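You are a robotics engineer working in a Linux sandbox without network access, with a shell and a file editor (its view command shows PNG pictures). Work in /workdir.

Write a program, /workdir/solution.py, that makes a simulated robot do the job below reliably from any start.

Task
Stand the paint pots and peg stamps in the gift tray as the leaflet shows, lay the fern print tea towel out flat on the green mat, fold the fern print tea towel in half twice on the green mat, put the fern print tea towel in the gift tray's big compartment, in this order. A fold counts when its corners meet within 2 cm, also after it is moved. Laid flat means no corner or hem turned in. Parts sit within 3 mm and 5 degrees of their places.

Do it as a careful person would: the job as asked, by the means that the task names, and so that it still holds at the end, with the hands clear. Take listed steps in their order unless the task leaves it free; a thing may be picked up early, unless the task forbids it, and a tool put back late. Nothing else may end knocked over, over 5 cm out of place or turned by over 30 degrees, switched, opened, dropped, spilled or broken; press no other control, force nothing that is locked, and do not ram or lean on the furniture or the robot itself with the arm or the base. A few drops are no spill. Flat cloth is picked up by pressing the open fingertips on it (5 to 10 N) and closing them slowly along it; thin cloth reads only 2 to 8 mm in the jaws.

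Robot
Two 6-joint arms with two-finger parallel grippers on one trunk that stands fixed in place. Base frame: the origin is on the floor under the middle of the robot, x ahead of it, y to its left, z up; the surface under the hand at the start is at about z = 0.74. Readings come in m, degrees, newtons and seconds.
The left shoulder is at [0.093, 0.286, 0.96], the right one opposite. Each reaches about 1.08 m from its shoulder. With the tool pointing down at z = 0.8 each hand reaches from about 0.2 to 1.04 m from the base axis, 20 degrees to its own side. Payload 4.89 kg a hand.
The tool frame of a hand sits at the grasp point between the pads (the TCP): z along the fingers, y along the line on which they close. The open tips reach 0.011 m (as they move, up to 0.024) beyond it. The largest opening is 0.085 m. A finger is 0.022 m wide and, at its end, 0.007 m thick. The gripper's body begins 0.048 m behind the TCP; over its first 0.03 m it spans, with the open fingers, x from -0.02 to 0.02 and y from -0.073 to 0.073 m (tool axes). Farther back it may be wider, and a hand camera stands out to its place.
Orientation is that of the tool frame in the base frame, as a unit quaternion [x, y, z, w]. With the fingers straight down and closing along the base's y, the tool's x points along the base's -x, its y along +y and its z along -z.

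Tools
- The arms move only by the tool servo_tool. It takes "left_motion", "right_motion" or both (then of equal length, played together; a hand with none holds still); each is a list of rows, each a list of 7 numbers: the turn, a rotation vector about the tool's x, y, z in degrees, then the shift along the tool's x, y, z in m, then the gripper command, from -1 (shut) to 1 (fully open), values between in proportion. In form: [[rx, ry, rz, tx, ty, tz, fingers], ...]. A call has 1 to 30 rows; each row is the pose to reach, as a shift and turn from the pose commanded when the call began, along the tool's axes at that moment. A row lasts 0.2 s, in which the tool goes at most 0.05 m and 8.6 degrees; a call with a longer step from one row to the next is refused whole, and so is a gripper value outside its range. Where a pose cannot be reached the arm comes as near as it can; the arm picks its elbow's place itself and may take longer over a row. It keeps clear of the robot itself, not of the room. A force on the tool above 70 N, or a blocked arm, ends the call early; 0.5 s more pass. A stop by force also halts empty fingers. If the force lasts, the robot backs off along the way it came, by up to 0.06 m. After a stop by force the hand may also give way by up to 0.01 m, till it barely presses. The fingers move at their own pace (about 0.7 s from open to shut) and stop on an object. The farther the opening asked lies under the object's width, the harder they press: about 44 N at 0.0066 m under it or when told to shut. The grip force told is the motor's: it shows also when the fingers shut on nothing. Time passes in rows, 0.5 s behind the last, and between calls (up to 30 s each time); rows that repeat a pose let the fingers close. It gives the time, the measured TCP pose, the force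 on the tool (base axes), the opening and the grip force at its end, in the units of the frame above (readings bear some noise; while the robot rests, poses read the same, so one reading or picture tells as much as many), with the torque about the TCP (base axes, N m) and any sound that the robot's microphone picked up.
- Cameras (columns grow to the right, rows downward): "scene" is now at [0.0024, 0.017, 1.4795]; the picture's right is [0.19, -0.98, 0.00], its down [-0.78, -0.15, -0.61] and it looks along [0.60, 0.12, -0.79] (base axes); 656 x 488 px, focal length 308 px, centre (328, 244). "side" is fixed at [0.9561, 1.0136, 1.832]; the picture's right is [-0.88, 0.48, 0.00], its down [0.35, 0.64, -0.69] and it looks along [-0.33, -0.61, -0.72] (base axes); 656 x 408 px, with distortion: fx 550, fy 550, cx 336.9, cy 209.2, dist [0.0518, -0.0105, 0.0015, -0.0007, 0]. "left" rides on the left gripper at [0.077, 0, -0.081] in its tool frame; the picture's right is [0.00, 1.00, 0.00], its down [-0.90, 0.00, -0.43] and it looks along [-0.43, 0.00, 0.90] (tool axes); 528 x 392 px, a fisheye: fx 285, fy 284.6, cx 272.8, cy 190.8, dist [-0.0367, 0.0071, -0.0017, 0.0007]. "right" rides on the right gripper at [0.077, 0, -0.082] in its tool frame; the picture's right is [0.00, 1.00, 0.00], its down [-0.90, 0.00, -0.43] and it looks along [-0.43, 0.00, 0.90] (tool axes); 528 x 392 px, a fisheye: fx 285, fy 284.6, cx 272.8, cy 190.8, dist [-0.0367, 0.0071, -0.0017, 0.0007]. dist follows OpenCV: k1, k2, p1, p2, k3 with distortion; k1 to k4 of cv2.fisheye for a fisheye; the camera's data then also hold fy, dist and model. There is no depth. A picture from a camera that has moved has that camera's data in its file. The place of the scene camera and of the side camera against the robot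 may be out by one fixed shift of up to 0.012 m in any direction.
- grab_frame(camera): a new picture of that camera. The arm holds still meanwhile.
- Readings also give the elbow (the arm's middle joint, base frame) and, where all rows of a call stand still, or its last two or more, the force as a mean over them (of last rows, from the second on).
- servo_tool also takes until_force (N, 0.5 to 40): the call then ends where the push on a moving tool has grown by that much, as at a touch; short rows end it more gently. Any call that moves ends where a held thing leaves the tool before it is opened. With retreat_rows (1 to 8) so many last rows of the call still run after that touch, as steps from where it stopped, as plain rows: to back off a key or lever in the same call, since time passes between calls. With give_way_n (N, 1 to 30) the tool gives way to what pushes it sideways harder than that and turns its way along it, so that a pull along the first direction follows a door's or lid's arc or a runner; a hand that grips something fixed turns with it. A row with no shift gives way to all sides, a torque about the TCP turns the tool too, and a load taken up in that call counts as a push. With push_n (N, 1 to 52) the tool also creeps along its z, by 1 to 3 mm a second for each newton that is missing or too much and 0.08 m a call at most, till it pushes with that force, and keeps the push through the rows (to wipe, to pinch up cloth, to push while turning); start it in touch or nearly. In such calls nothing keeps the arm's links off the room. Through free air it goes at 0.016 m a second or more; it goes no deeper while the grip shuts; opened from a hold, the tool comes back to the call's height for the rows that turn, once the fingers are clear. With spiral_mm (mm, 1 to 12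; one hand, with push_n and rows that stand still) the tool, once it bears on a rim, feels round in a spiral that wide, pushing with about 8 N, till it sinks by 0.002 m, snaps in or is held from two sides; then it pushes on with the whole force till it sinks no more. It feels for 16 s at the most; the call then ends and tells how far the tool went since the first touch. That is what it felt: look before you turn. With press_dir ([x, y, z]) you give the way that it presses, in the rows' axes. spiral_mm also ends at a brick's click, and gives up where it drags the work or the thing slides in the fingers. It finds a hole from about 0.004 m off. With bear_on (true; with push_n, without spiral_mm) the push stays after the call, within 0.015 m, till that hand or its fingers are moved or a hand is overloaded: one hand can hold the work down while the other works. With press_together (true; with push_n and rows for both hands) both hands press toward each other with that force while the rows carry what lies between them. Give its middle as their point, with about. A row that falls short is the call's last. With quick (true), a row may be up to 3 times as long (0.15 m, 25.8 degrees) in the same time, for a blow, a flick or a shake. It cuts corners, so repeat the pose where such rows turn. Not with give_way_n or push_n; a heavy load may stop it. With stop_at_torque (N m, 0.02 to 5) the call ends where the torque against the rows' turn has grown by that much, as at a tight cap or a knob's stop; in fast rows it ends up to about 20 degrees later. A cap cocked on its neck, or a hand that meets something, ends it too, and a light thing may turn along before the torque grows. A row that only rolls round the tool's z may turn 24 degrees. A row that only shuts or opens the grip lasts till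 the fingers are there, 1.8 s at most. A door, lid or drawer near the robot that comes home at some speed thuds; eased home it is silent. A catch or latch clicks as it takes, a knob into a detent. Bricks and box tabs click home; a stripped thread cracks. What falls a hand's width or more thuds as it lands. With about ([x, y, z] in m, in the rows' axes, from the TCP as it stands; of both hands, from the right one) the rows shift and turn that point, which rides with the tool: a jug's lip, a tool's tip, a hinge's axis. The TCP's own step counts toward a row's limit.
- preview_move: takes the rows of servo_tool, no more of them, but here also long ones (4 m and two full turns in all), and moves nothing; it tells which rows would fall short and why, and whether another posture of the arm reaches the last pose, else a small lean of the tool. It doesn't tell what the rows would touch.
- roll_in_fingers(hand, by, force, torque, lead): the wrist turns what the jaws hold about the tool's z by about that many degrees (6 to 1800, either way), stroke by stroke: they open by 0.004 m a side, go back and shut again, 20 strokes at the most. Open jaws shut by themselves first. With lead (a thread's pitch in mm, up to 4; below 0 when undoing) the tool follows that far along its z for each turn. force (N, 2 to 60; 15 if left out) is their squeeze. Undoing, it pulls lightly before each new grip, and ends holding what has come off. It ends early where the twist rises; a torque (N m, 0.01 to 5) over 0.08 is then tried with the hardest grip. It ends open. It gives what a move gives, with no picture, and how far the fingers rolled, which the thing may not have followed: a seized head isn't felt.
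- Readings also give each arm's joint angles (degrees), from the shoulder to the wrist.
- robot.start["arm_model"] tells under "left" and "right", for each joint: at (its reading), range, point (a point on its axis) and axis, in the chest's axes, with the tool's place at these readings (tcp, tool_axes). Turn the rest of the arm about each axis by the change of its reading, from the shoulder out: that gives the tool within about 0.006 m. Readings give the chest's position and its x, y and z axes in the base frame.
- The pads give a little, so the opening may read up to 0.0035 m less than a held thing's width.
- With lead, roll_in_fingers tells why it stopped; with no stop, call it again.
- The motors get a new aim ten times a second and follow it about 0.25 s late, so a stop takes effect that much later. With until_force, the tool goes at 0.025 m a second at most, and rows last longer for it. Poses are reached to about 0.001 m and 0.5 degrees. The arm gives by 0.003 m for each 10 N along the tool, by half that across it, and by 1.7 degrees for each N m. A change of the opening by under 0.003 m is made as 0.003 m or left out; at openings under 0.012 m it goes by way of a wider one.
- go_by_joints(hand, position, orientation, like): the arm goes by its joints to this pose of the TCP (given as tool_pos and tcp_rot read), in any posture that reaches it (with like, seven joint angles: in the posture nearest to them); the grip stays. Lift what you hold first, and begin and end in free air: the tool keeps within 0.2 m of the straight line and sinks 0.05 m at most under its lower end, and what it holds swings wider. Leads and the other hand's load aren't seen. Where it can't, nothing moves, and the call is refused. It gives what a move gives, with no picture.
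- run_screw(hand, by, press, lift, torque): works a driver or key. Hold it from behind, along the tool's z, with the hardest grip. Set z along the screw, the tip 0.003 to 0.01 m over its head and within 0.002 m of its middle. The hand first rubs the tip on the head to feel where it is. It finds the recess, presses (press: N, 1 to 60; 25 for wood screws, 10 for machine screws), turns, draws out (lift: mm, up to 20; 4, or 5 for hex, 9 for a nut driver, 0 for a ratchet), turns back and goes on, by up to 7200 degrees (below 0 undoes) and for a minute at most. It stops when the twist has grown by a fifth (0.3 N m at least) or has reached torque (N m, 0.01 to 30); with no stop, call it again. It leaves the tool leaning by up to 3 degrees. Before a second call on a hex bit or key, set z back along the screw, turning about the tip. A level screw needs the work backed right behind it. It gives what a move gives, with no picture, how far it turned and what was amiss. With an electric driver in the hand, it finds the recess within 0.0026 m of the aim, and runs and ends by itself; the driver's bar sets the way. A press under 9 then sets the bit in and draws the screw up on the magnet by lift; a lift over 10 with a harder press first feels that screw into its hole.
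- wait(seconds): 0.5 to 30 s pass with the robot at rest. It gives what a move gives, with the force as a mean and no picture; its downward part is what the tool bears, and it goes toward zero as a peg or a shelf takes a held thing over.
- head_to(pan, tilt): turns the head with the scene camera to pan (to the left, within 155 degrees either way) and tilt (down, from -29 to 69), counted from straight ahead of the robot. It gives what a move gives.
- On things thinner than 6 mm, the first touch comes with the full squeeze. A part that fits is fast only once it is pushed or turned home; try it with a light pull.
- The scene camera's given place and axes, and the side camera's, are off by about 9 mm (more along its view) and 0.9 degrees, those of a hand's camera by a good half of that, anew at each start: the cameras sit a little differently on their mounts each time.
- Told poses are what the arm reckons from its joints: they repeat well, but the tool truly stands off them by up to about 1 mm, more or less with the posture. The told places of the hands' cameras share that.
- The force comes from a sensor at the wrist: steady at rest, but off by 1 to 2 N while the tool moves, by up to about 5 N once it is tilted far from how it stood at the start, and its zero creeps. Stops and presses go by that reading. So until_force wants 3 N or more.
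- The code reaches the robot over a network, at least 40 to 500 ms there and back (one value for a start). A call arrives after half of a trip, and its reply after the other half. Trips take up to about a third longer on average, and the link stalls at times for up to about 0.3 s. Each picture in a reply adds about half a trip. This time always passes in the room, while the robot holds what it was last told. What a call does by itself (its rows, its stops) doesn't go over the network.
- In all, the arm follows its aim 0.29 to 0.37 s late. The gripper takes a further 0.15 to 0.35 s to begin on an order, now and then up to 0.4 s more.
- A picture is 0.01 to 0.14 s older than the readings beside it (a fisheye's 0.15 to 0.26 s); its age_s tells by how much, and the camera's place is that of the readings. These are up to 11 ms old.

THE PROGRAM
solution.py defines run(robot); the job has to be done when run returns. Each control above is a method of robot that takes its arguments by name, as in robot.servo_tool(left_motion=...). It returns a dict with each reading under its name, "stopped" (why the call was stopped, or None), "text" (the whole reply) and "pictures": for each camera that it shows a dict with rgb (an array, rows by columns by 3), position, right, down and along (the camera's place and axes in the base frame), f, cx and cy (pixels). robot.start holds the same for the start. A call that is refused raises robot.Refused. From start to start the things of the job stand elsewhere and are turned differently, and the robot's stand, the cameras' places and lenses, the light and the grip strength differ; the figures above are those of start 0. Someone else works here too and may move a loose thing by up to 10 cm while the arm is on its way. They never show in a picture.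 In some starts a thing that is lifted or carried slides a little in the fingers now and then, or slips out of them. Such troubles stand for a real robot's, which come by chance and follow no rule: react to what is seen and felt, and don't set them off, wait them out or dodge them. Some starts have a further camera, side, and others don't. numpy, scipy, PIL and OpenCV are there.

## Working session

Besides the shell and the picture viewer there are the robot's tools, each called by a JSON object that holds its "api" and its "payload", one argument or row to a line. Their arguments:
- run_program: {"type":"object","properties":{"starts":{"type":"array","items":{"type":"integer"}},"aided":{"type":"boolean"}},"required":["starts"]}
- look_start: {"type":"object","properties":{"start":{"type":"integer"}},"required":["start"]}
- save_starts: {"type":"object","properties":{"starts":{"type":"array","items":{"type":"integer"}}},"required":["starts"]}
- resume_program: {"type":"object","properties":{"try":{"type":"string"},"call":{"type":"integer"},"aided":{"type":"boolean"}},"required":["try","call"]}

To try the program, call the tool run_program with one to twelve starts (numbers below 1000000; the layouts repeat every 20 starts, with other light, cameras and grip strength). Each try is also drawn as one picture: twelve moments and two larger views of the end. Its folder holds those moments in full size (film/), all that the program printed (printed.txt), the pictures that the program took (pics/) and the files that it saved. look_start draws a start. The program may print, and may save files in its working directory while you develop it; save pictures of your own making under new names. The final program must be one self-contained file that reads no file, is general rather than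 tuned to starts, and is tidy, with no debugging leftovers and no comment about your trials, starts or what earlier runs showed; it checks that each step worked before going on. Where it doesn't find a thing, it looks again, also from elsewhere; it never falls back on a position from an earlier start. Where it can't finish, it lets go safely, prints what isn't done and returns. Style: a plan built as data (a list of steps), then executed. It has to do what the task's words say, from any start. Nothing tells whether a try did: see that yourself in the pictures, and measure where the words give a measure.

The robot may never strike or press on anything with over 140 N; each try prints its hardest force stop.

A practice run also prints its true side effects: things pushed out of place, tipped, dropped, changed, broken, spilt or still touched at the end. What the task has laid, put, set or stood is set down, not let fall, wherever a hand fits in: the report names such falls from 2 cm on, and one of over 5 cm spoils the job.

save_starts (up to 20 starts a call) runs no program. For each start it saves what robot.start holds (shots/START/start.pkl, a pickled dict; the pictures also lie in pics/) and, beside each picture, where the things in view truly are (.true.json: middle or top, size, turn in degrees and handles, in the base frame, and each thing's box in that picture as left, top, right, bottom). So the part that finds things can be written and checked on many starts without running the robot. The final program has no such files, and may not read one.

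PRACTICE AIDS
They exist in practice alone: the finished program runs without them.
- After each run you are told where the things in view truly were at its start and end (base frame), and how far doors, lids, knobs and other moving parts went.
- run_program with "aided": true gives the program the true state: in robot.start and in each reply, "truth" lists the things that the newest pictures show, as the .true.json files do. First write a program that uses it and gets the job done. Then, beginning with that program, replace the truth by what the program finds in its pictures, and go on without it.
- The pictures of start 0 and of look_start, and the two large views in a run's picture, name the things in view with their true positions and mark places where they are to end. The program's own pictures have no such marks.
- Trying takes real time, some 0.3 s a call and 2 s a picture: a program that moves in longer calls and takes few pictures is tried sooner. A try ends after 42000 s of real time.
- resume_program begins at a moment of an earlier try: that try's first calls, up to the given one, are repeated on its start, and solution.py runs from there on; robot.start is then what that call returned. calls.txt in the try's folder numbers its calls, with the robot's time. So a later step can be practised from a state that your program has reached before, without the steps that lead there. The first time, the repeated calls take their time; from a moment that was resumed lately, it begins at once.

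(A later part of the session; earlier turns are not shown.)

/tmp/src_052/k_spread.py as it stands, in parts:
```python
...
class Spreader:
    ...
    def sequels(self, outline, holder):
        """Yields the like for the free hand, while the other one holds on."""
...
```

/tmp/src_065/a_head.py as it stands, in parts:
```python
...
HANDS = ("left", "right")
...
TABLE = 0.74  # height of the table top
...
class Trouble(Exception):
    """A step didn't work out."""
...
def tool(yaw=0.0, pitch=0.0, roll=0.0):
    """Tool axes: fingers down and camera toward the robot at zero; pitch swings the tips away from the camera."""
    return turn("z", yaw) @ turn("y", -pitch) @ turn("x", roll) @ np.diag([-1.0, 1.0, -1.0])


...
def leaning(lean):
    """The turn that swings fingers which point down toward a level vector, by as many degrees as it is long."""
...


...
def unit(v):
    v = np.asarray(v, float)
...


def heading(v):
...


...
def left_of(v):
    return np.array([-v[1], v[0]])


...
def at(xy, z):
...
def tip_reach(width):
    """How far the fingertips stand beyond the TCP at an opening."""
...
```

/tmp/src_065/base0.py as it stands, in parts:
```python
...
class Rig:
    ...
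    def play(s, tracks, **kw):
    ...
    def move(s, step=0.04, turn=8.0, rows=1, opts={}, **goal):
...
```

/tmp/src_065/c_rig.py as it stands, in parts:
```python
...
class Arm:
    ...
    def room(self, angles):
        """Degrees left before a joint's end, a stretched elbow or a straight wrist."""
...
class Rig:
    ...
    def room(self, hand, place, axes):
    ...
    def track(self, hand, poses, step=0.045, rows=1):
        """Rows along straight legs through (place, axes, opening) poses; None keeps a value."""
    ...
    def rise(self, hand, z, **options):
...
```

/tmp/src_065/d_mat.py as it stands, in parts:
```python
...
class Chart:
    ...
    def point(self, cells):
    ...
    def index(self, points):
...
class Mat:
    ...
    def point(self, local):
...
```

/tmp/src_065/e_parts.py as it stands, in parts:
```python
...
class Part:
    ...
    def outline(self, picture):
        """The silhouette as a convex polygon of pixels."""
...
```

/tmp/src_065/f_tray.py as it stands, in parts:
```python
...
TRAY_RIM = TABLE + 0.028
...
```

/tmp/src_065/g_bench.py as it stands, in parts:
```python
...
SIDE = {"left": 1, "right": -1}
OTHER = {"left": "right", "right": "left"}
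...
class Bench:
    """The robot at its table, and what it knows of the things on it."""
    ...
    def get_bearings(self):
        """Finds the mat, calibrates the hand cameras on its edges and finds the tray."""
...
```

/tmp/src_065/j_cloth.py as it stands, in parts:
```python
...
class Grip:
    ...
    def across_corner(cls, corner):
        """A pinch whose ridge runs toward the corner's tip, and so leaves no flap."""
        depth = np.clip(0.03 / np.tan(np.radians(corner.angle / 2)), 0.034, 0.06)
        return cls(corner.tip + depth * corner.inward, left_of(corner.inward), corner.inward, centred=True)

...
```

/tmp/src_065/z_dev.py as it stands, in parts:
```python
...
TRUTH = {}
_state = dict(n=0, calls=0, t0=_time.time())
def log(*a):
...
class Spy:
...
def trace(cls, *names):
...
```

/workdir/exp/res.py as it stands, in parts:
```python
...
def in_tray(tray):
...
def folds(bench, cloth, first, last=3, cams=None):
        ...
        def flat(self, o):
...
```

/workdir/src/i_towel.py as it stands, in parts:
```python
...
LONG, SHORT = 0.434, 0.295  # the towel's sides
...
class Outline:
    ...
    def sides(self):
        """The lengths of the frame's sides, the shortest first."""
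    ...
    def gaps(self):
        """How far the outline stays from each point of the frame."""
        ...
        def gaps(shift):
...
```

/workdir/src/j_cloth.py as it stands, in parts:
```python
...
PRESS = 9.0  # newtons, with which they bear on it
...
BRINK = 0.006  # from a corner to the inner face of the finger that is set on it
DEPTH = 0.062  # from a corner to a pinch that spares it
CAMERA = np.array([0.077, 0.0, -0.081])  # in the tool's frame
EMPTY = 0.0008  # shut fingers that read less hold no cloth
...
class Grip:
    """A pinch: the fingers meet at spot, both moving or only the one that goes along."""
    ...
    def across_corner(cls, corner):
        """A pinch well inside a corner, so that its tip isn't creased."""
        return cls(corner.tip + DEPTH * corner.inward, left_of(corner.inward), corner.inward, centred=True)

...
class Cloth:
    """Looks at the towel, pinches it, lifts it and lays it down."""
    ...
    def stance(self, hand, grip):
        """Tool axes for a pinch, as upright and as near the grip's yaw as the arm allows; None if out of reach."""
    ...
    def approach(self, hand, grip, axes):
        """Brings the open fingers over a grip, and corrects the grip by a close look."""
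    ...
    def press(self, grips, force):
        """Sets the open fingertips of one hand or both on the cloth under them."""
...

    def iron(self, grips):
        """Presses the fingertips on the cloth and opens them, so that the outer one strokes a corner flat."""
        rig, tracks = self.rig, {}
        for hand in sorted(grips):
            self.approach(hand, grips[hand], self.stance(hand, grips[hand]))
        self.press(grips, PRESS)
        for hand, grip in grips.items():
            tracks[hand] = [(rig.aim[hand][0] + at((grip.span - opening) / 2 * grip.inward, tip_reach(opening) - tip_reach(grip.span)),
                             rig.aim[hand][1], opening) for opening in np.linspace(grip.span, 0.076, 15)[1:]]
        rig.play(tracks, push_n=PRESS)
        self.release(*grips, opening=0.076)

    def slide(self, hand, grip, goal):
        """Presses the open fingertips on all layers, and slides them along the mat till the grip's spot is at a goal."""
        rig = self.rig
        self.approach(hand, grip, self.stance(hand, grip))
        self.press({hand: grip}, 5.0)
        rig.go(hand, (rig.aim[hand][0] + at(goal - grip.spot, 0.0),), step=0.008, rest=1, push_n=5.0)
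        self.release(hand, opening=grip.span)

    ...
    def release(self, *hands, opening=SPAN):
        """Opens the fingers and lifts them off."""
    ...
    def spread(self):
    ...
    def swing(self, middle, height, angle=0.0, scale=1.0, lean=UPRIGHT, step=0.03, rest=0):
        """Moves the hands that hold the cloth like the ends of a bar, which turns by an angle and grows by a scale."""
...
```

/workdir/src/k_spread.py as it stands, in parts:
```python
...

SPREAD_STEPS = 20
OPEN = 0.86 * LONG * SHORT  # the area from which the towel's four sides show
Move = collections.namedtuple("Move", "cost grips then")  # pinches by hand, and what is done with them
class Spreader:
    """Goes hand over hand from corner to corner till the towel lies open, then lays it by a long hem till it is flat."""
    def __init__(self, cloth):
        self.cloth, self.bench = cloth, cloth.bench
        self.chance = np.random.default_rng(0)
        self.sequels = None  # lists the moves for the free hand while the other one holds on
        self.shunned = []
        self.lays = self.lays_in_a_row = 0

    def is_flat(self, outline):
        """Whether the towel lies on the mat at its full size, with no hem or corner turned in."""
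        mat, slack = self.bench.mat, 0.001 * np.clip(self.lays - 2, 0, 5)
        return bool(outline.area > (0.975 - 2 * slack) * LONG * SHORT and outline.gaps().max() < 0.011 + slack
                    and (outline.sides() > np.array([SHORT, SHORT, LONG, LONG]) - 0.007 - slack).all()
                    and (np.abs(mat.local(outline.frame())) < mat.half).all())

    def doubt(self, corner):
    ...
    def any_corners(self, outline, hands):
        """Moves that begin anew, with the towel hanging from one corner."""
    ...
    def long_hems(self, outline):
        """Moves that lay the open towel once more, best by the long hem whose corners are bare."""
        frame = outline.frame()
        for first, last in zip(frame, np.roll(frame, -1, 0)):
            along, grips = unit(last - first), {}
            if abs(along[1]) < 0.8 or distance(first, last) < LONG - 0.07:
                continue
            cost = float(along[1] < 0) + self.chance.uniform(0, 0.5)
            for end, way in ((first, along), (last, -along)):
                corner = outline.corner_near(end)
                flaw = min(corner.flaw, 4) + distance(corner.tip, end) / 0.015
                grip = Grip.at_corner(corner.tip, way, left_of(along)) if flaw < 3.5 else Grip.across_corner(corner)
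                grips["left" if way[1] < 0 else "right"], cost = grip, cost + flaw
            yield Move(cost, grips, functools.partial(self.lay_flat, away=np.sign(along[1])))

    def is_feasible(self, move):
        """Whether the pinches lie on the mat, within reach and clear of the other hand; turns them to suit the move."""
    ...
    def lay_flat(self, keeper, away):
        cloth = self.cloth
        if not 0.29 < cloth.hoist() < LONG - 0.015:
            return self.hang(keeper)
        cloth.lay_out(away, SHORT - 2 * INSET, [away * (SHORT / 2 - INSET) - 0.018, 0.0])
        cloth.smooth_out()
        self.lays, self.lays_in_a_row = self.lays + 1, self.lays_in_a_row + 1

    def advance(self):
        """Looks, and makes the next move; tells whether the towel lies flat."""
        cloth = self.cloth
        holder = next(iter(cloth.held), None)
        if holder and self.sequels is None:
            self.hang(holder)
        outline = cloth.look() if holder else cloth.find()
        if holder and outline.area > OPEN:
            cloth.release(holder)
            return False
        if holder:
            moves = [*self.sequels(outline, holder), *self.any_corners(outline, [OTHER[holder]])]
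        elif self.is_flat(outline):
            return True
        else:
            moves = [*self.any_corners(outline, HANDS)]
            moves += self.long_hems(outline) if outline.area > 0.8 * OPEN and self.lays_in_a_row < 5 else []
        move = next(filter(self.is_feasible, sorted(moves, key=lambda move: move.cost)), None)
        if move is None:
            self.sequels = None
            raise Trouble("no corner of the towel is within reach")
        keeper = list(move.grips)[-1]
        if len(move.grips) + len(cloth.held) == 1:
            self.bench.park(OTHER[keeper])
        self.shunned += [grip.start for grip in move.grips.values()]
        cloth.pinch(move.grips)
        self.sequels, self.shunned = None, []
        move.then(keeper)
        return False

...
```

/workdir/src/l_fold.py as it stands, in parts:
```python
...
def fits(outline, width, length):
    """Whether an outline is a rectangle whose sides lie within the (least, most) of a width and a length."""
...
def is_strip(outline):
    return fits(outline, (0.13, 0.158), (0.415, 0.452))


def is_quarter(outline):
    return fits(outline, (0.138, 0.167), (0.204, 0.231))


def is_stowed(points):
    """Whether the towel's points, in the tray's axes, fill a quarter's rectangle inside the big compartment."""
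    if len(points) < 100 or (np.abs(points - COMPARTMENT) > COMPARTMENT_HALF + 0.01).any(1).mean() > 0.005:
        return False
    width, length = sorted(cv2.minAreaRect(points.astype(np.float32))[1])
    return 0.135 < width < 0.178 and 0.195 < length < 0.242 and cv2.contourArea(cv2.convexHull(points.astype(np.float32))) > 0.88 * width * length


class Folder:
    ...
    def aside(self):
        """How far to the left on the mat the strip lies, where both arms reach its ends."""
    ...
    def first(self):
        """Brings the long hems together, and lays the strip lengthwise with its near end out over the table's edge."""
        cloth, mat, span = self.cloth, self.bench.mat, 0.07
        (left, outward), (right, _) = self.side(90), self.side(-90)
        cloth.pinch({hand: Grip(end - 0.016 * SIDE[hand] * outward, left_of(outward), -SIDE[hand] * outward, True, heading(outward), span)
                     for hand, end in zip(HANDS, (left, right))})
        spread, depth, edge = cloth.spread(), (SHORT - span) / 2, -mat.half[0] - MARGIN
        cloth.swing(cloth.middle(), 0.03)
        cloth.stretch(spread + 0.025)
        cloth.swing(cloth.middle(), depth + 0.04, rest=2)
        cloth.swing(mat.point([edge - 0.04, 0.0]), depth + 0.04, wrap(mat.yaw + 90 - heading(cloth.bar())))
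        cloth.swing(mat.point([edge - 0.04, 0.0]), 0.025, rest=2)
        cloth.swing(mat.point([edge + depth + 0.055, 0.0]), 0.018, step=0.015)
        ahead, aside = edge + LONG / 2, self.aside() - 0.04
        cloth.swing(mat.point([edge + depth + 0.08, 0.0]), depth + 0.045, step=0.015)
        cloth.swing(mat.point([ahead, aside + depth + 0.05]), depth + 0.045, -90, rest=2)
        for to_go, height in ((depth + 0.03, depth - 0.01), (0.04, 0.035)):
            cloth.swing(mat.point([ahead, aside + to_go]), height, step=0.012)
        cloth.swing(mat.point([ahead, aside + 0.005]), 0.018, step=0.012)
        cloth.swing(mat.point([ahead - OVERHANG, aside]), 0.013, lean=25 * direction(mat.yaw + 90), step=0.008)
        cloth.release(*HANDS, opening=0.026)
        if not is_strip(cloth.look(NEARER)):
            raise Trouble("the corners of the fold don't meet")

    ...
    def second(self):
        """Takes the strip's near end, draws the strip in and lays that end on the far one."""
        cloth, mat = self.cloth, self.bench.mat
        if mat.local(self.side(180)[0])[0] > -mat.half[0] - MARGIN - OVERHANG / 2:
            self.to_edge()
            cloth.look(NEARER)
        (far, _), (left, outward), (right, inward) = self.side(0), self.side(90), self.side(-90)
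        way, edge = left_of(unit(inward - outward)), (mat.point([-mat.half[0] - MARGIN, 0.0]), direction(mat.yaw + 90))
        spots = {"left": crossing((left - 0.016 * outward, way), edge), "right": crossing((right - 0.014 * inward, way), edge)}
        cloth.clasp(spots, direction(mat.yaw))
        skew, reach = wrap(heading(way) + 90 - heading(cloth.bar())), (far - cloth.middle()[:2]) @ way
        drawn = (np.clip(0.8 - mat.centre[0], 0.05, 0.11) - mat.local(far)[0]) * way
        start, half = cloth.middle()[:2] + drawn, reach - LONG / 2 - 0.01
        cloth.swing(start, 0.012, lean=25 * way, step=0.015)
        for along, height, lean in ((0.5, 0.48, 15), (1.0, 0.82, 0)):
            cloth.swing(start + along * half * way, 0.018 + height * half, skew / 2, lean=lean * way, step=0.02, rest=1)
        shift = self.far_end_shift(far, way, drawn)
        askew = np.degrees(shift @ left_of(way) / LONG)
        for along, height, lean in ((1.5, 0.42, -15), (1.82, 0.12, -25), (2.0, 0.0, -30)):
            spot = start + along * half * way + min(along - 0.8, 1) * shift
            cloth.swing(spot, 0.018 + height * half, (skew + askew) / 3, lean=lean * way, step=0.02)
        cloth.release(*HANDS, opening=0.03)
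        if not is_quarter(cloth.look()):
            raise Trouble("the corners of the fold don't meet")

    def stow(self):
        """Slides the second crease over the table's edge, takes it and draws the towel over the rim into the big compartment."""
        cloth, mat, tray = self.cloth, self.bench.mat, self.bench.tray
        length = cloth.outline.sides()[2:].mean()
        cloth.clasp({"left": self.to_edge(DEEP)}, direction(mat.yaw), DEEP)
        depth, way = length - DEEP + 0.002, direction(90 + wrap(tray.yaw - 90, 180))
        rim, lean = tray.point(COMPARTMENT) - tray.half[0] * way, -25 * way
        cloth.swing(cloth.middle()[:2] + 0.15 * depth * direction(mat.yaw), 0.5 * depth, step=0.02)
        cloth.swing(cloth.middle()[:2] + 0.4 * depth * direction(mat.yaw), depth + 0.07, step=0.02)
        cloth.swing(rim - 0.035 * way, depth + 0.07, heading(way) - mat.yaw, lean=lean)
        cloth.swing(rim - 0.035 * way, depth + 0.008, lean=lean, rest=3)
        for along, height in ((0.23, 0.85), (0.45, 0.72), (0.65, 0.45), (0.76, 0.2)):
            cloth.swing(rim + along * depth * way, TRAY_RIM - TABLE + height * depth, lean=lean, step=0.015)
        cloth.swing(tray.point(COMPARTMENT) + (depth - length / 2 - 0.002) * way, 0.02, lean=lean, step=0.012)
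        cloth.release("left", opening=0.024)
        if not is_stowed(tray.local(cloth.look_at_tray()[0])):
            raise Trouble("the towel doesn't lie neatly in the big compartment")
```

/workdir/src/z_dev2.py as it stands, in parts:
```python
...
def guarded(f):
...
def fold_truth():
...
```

```bash
cd /workdir; cp -r src /tmp/src_066; python - <<'EOF'
import re
def sub(path, a, b):
    s = open(path).read(); assert s.count(a) == 1, (path, a, s.count(a)); open(path, 'w').write(s.replace(a, b))
import shutil; shutil.copy('/tmp/src_065/k_spread.py', 'src/k_spread.py')
sub('src/j_cloth.py', 'DEPTH = 0.062  # from a corner to a pinch that spares it\n', '')
sub('src/j_cloth.py', '''        """A pinch well inside a corner, so that its tip isn't creased."""
        return cls(corner.tip + DEPTH * corner.inward, left_of(corner.inward), corner.inward, centred=True)''',
'''        """A pinch whose ridge runs toward the corner's tip, and so leaves no flap."""
        depth = np.clip(0.03 / np.tan(np.radians(corner.angle / 2)), 0.034, 0.06)
        return cls(corner.tip + depth * corner.inward, left_of(corner.inward), corner.inward, centred=True)''')
EOF
cat > exp/dry.py <<'EOF'
def run_(robot):
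    bench = Bench(robot); cloth = Cloth(bench); rig = bench.rig
    Cloth.check = lambda self, stopped: stopped and (_ for _ in ()).throw(Trouble(str(stopped)[:60]))
    for cx in (0.775, 0.725, 0.675, 0.625, 0.575):
        x = cx - 0.23 + 0.217
        rig.move(**{h: ([0.55, SIDE[h] * 0.205, TABLE + 0.18], tool(90), 0.0) for h in HANDS})
        cloth.held = {h: Grip([0, 0], [1, 0], [1, 0], True, 90.0) for h in HANDS}
        try: cloth.swing([x, 0.1], 0.157, -90)
        except Trouble as e: print(cx, 'turn', e)
        for ys, h in ((np.arange(0.13, 0.31, 0.03), 0.13), (np.arange(0.04, -0.17, -0.03), 0.085)):
            got = None
            for y in ys:
                try: cloth.swing([x, y], h, step=0.045); got = y
                except Trouble as e: break
                tilt = [round(np.degrees(np.arccos(-rig.aim[k][1][2, 2]))) for k in HANDS]
            print(cx, 'reached', got, tilt, [round(rig.room(k, *rig.aim[k])) for k in HANDS])
        for k in HANDS: rig.rise(k, TABLE + 0.2)
run = guarded(lambda robot: run_(Spy(robot)))
EOF
./build.sh exp/dry.py; grep -n "def __init__" -A8 src/g_bench.py
```

```text
ATTR? outline min 554
2280 solution.py
11:    def __init__(self, robot):
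12-        self.rig = Rig(robot)
13-        self.mat = self.tray = None
14-        self.loose = {}
15-        self.packed = []
16-
17-    def get_bearings(self):
18-        """Finds the mat, calibrates the hand cameras on its edges and finds the tray."""
19-        rig, views, mat = self.rig, {h: [] for h in HANDS}, None
```

{"api": "run_program", "payload": {
  "starts": [48],
  "aided": true
}}

```text
start 48: the program ran to its end; ended at 122 s after 75 calls; force stops 0; side effects: none; picture: runs/067_start48/film.png
truly, at the start (base frame, m): gift tray middle [0.841, 0.408, 0.754], turned 87.0 degrees; teal fabric paint pot middle [0.815, -0.35, 0.771], turned -90.0 degrees; yellow fabric paint pot middle [0.676, -0.521, 0.758], turned 177.0 degrees; pink fabric paint pot middle [0.611, -0.338, 0.758], turned -92.0 degrees; blue fabric paint pot middle [0.848, -0.469, 0.771], turned 28.0 degrees; green peg stamp middle [0.789, -0.444, 0.771], turned 111.0 degrees; red peg stamp middle [0.88, -0.35, 0.771], turned 130.0 degrees; black peg stamp middle [0.748, -0.339, 0.771], turned 160.0 degrees; fern print tea towel middle [0.756, -0.104, 0.759], its own corners [[0.861, -0.022, 0.758], [0.814, -0.134, 0.741], [0.706, -0.188, 0.741], [0.668, 0.026, 0.741]], 31% lying open; green mat top [0.775, -0.03, 0.74], turned -90.0 degrees; gift tray's big compartment top [0.901, 0.405, 0.745], turned 87.0 degrees; small parts board middle [0.785, -0.39, 0.744], turned -90.0 degrees
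truly, at the end (base frame, m): gift tray middle [0.841, 0.408, 0.754], turned 87.0 degrees; teal fabric paint pot middle [0.815, -0.35, 0.771], turned -90.0 degrees; yellow fabric paint pot middle [0.676, -0.521, 0.758], turned 177.0 degrees; pink fabric paint pot middle [0.611, -0.338, 0.758], turned -92.0 degrees; blue fabric paint pot middle [0.848, -0.469, 0.771], turned 28.0 degrees; green peg stamp middle [0.789, -0.444, 0.771], turned 111.0 degrees; red peg stamp middle [0.88, -0.35, 0.771], turned 130.0 degrees; black peg stamp middle [0.748, -0.339, 0.771], turned 160.0 degrees; fern print tea towel middle [0.756, -0.104, 0.759], its own corners [[0.861, -0.022, 0.758], [0.814, -0.134, 0.741], [0.706, -0.188, 0.741], [0.668, 0.026, 0.741]], 31% lying open; green mat top [0.775, -0.03, 0.74], turned -90.0 degrees; gift tray's big compartment top [0.901, 0.405, 0.745], turned 87.0 degrees; small parts board middle [0.785, -0.39, 0.744], turned -90.0 degrees; gift set leaflet middle [1.13, -0.016, 0.873], turned -91.0 degrees
0.775 reached 0.19 [12, 0] [22, 49]
0.775 reached -0.13999999999999999 [60, 0] [-9, 53]
0.725 reached 0.16 [6, 0] [24, 64]
0.725 reached -0.16999999999999998 [54, 0] [12, 45]
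0.675 reached None [54, 0] [28, 75]
0.675 reached -0.16999999999999998 [30, 0] [15, 38]
0.625 reached None [30, 0] [44, 70]
0.625 reached -0.16999999999999998 [18, 0] [17, 31]
0.575 reached 0.28 [0, 0] [67, 58]
0.575 reached -0.16999999999999998 [12, 0] [23, 26]
t 122.3 real 161
```

```bash
cd /workdir; grep -n -B9 "IRONED -1" runs/066_start54/log.txt | tail -22 | cut -c1-200; grep -n -B9 "IRONED -1" runs/066_start60/log.txt | tail -11 | cut -c1-200;  grep -n -B9 "IRONED 1" runs/066_start60/log.txt | tail -11 | cut -c1-200
```

```text
165-[ 595.1 c308]    shift [1.1 2.1]
166-[ 606.5 c315]    pic p080_right
167-[ 606.5 c316]    pic p081_left
168-[ 606.5 c316] IRONED 1 took 18 a(672,274,1) b(646,-146,16) c(911,-189,1) d(934,241,1)
169-[ 610.5 c318]    pic p082_left
170-[ 610.5 c318]    shift None
171-[ 610.5 c318] IRON TROUBLE the towel isn't where it was
172-[ 610.5 c319]    pic p083_right
173-[ 610.5 c320]    pic p084_left
174:[ 610.5 c320] IRONED -1 took 4 a(672,274,1) b(646,-146,16) c(911,-189,1) d(934,241,1)
--
207-[ 705.3 c374]    pic p099_right
208-[ 705.3 c375]    pic p100_left
209-[ 705.3 c375] IRONED 1 took 17 a(607,231,1) b(642,-190,15) c(910,-196,1) d(898,237,1)
210-[ 709.2 c377]    pic p101_left
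211-[ 709.2 c377]    shift [ 1.  -0.1]
212-[ 713.0 c379]    pic p102_right
213-[ 713.0 c379]    shift [1.7 2.2]
214-[ 724.4 c386]    pic p103_right
215-[ 724.4 c387]    pic p104_left
216:[ 724.4 c387] IRONED -1 took 19 a(586,192,1) b(597,-225,16) c(872,-236,1) d(881,196,1)
237-[ 816.0 c437]    pic p106_right
238-[ 816.0 c438]    pic p107_left
239-[ 816.0 c438] IRONED 1 took 17 a(707,290,1) b(745,-132,5) c(485,-184,2) d(429,236,22)
240-[ 819.9 c440]    pic p108_left
241-[ 819.9 c440]    shift [ 4.8 -2.3]
242-[ 823.4 c442]    pic p109_right
243-[ 823.4 c442]    shift [10.1 -3.1]
244-[ 833.7 c449]    pic p110_right
245-[ 833.7 c450]    pic p111_left
246:[ 833.7 c450] IRONED -1 took 18 a(707,290,1) b(744,-132,5) c(482,-185,2) d(420,244,14)
230-[ 799.4 c425]    flat? False  a[FL] in8 z1 b[FR] in10 z9 c[NR] in7 z2 d[NL] in17 z23 sides [413, 250, 421, 285] open 0.93 top 0.767 | [255.7 307.2 424.9 438.4] [ 7.   1.3 10.2 14.5]
231-[ 799.4 c425] LAID 1  a[FL] in8 z1 b[FR] in10 z9 c[NR] in7 z2 d[NL] in17 z23 sides [413, 250, 421, 285] open 0.93 top 0.767 | [255.7 307.2 424.9 438.4] [ 7.   1.3 10.2 14.5]
232-[ 802.1 c427]    pic p104_left
233-[ 802.1 c427]    shift [0.1 0.4]
234-[ 804.9 c429]    pic p105_right
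235-[ 804.9 c429]    shift [-0.  -0.2]
236-[ 815.0 c435]    stop: stopped in row 3 (right hand): the held thing left the tool  ([0.7002, 0.2727, 0.8143], [0.4, 0.4, -1.7], 0.076) ([0.7059, -0.1215, 0.8152], [0.4, 0.9, 0.0], 0.0763)
237-[ 816.0 c437]    pic p106_right
238-[ 816.0 c438]    pic p107_left
239:[ 816.0 c438] IRONED 1 took 17 a(707,290,1) b(745,-132,5) c(485,-184,2) d(429,236,22)
```

```bash
cd /workdir; python - <<'EOF'
def sub(path, a, b):
    s = open(path).read(); assert s.count(a) == 1, (path, a, s.count(a)); open(path, 'w').write(s.replace(a, b))
J, K, L = 'src/j_cloth.py', 'src/k_spread.py', 'src/l_fold.py'
s = open(J).read(); i = s.index('    def iron(self, grips):'); j = s.index('    def slide(')
s = s[:i] + '''    def iron(self, grips):
        """Draws a hem out by its corners; then the inner fingers hold them down while the outer ones stroke them flat."""
        rig, tracks = self.rig, {}
        for hand, grip in sorted(grips.items()):
            self.approach(hand, grip, leaning(-1.5 * grip.inward) @ self.stance(hand, grip))
        self.press(grips, PRESS)
        pull = -0.011 * sum(grip.inward for grip in grips.values())
        for hand, grip in grips.items():
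            drawn = rig.aim[hand][0] + at(pull - 0.009 * grip.inward, 0.0)
            stroke = [(drawn + at((grip.span - opening) / 2 * grip.inward, tip_reach(opening) - tip_reach(grip.span)), None, opening)
                      for opening in np.linspace(grip.span, 0.08, 15)]
            tracks[hand] = rig.track(hand, stroke, step=0.006)
        rig.play(tracks, push_n=PRESS)
        self.release(*grips, opening=0.08)

''' + s[j:]
open(J, 'w').write(s)
sub(K, 'SPREAD_STEPS = 20', 'SPREAD_STEPS = 40')
sub(K, '''        self.lays = self.lays_in_a_row = 0

    def is_flat(self, outline):
        """Whether the towel lies on the mat at its full size, with no hem or corner turned in."""
        mat, slack = self.bench.mat, 0.001 * np.clip(self.lays - 2, 0, 5)
        return bool(outline.area > (0.975 - 2 * slack) * LONG * SHORT and outline.gaps().max() < 0.011 + slack
                    and (outline.sides() > np.array([SHORT, SHORT, LONG, LONG]) - 0.007 - slack).all()
                    and (np.abs(mat.local(outline.frame())) < mat.half).all())
''', '''        self.lays = self.lays_in_a_row = self.strokes_left = 0

    def is_flat(self, outline, gap=0.01, shortfall=0.0045):
        """Whether the towel lies on the mat at its full size, with no hem or corner turned in."""
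        mat, slack = self.bench.mat, 0.001 * np.clip(self.lays - 2, 0, 5)
        return bool(outline.area > (0.99 - 2 * (shortfall + slack)) * LONG * SHORT and outline.gaps().max() < gap + slack
                    and (outline.sides() > np.array([SHORT, SHORT, LONG, LONG]) - shortfall - slack).all()
                    and (np.abs(mat.local(outline.frame())) < mat.half).all())
''')
sub(K, '''            yield Move(cost, grips, functools.partial(self.lay_flat, away=np.sign(along[1])))
''', '''            turn_over = -1 if self.lays_in_a_row == 2 else 1
            yield Move(cost, grips, functools.partial(self.lay_flat, away=turn_over * np.sign(along[1])))
''')
sub(K, '''        """Moves that lay the open towel once more, best by the long hem whose corners are bare."""''',
       '''        """Moves that lay the open towel once more, best by the long hem whose corners are bare; the third one turns it over."""''')
sub(K, '''        self.lays, self.lays_in_a_row = self.lays + 1, self.lays_in_a_row + 1
''', '''        self.lays, self.lays_in_a_row, self.strokes_left = self.lays + 1, self.lays_in_a_row + 1, 3

    def iron(self, outline):
        """Irons the corners of the far hem, then those of the near one, then once more those of the worse one."""
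        frame, grips = outline.frame(), {}
        local = self.bench.mat.local(frame) - self.bench.mat.local(frame.mean(0))
        hem = {3: 1, 2: -1, 1: local[outline.gaps().argmax(), 0]}[self.strokes_left]
        self.strokes_left -= 1
        for k in np.flatnonzero(hem * local[:, 0] > 0):
            inward = unit(unit(frame[k - 1] - frame[k]) + unit(frame[k - 3] - frame[k]))
            grips["left" if local[k, 1] > 0 else "right"] = Grip(frame[k] + 0.055 * inward, inward, inward, centred=True, span=0.016)
        if len(grips) == 2 and self.is_feasible(Move(0, grips, None)):
            self.cloth.iron(grips)
''')
sub(K, '''        if holder:
            moves = [*self.sequels(outline, holder), *self.any_corners(outline, [OTHER[holder]])]
        elif self.is_flat(outline):
            return True
''', '''        if holder:
            moves = [*self.sequels(outline, holder), *self.any_corners(outline, [OTHER[holder]])]
        elif self.strokes_left < 2 and self.is_flat(outline):
            return True
        elif self.strokes_left and self.is_flat(outline, gap=0.026, shortfall=0.04):
            self.iron(outline)
            return False
''')
sub(K, '''        self.shunned += [grip.start for grip in move.grips.values()]
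''', '''        self.shunned += [grip.start for grip in move.grips.values()]
        self.strokes_left = 0
''')
sub(L, 'return fits(outline, (0.13, 0.158), (0.415, 0.452))', 'return fits(outline, (0.128, 0.158), (0.415, 0.452))')
sub(L, 'return fits(outline, (0.138, 0.167), (0.204, 0.231))', 'return fits(outline, (0.128, 0.165), (0.204, 0.231))')
sub(L, '''        ahead, aside = edge + LONG / 2, self.aside() - 0.04
        cloth.swing(mat.point([edge + depth + 0.08, 0.0]), depth + 0.045, step=0.015)
        cloth.swing(mat.point([ahead, aside + depth + 0.05]), depth + 0.045, -90, rest=2)
        for to_go, height in ((depth + 0.03, depth - 0.01), (0.04, 0.035)):
            cloth.swing(mat.point([ahead, aside + to_go]), height, step=0.012)
        cloth.swing(mat.point([ahead, aside + 0.005]), 0.018, step=0.012)
''', '''        ahead, aside = edge + LONG / 2, self.aside() - 0.055
        cloth.swing(mat.point([edge + depth + 0.08, 0.0]), depth + 0.045, step=0.015)
        cloth.swing(mat.point([ahead, aside + 0.177]), depth + 0.045, -90, rest=2)
        for to_go, height in ((0.175, depth + 0.02), (0.08, depth - 0.014), (0.022, 0.036), (0.004, 0.018)):
            cloth.swing(mat.point([ahead, aside + to_go]), height, step=0.015)
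''')
sub(L, '''        for along, height, lean in ((1.5, 0.42, -15), (1.82, 0.12, -25), (2.0, 0.0, -30)):''',
       '''        for along, height, lean in ((1.6, 0.44, -15), (1.95, 0.14, -25), (2.06, 0.0, -30)):''')
sub(L, '''        cloth.swing(rim - 0.035 * way, depth + 0.07, heading(way) - mat.yaw, lean=lean)
        cloth.swing(rim - 0.035 * way, depth + 0.008, lean=lean, rest=3)
        for along, height in ((0.23, 0.85), (0.45, 0.72), (0.65, 0.45), (0.76, 0.2)):
            cloth.swing(rim + along * depth * way, TRAY_RIM - TABLE + height * depth, lean=lean, step=0.015)
''', '''        cloth.swing(rim - 0.15 * way, depth + 0.07, heading(way) - mat.yaw, lean=lean, rest=3)
        for along, height in ((-0.145, depth), (-0.04, depth - 0.04), (0.04, 0.075), (0.15, 0.05)):
            cloth.swing(rim + along * way, height, lean=lean, step=0.015)
''')
sub(L, '''def is_stowed(points):
    """Whether the towel's points, in the tray's axes, fill a quarter's rectangle inside the big compartment."""''',
'''def is_stowed(points):
    """Whether the towel's points, in the tray's axes, fill a quarter's rectangle inside the big compartment."""''')
sub(L, 'return 0.135 < width < 0.178', 'return 0.128 < width < 0.178')
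EOF
cat > exp/e2.py <<'EOF'
trace(Spreader, 'hang', 'lay_by_diagonal', 'lay_by_hem', 'lay_flat')
_state['cap'] = 900
def corner_state(o):
    t = TRUTH['fern print tea towel']; C = np.array(t['own_corners']); F = o.frame(); mid = F.mean(0); txt = ''
    for k, c in zip('abcd', C):
        f = F[np.linalg.norm(F - c[:2], axis=1).argmin()]
        txt += f" {k}[{'F' if f[0] > mid[0] else 'N'}{'L' if f[1] > mid[1] else 'R'}] in{(c[:2] - f) @ unit(mid - f) * 1000:.0f} z{c[2] * 1000 - 740:.0f}"
    return txt + f" sides {np.round(np.linalg.norm(C - np.roll(C, -1, 0), axis=1) * 1000).astype(int).tolist()} open {t['lies_open']} mid {np.round(mid * 1000)} | {o.sides() * 1000} {o.gaps() * 1000}"
_look = Cloth.look
def _spy_look(self, *a):
    o = _look(self, *a)
    if o.area > 0.9 * LONG * SHORT and TRUTH: log('   STATE', corner_state(o))
    return o
Cloth.look = _spy_look
trace(Cloth, 'iron')
def run_(robot):
    bench = Bench(robot); cloth = Cloth(bench); sp = Spreader(cloth); bench.get_bearings()
    sp.spread(); print('flat', _state['t'], sp.lays)
    folds(bench, cloth, 0, cams=['scene'])
    log('END', in_tray(bench.tray), fold_truth())
run = guarded(lambda robot: run_(Spy(robot)))
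EOF
(cat exp/r16.py; cat exp/e2.py) > exp/res.py; ./build.sh exp/res.py; grep -n "def leaning" -A6 src/a_head.py; grep -n "def local" -A5 src/*.py
```

```text
ATTR? outline min 554
2333 solution.py
41:def leaning(lean):
42-    """The turn that swings fingers which point down toward a level vector, by as many degrees as it is long."""
43-    return Rotation.from_rotvec([lean[1], -lean[0], 0.0], degrees=True).as_matrix()
44-
45-
46-def between(first, last, share):
47-    """Tool axes part of the way from first to last, turning by way of zero yaw, where the wrist has room."""
src/d_mat.py:88:    def local(self, points):
src/d_mat.py-89-        return (np.asarray(points, float)[..., :2] - self.centre) @ turn("z", self.yaw)[:2, :2]
src/d_mat.py-90-
src/d_mat.py-91-    def border(self):
src/d_mat.py-92-        """Points along the four sides, with each one's outward normal in the mat's own axes."""
src/d_mat.py-93-        normals = np.repeat([[1, 0], [-1, 0], [0, 1], [0, -1]], 50, axis=0)
```

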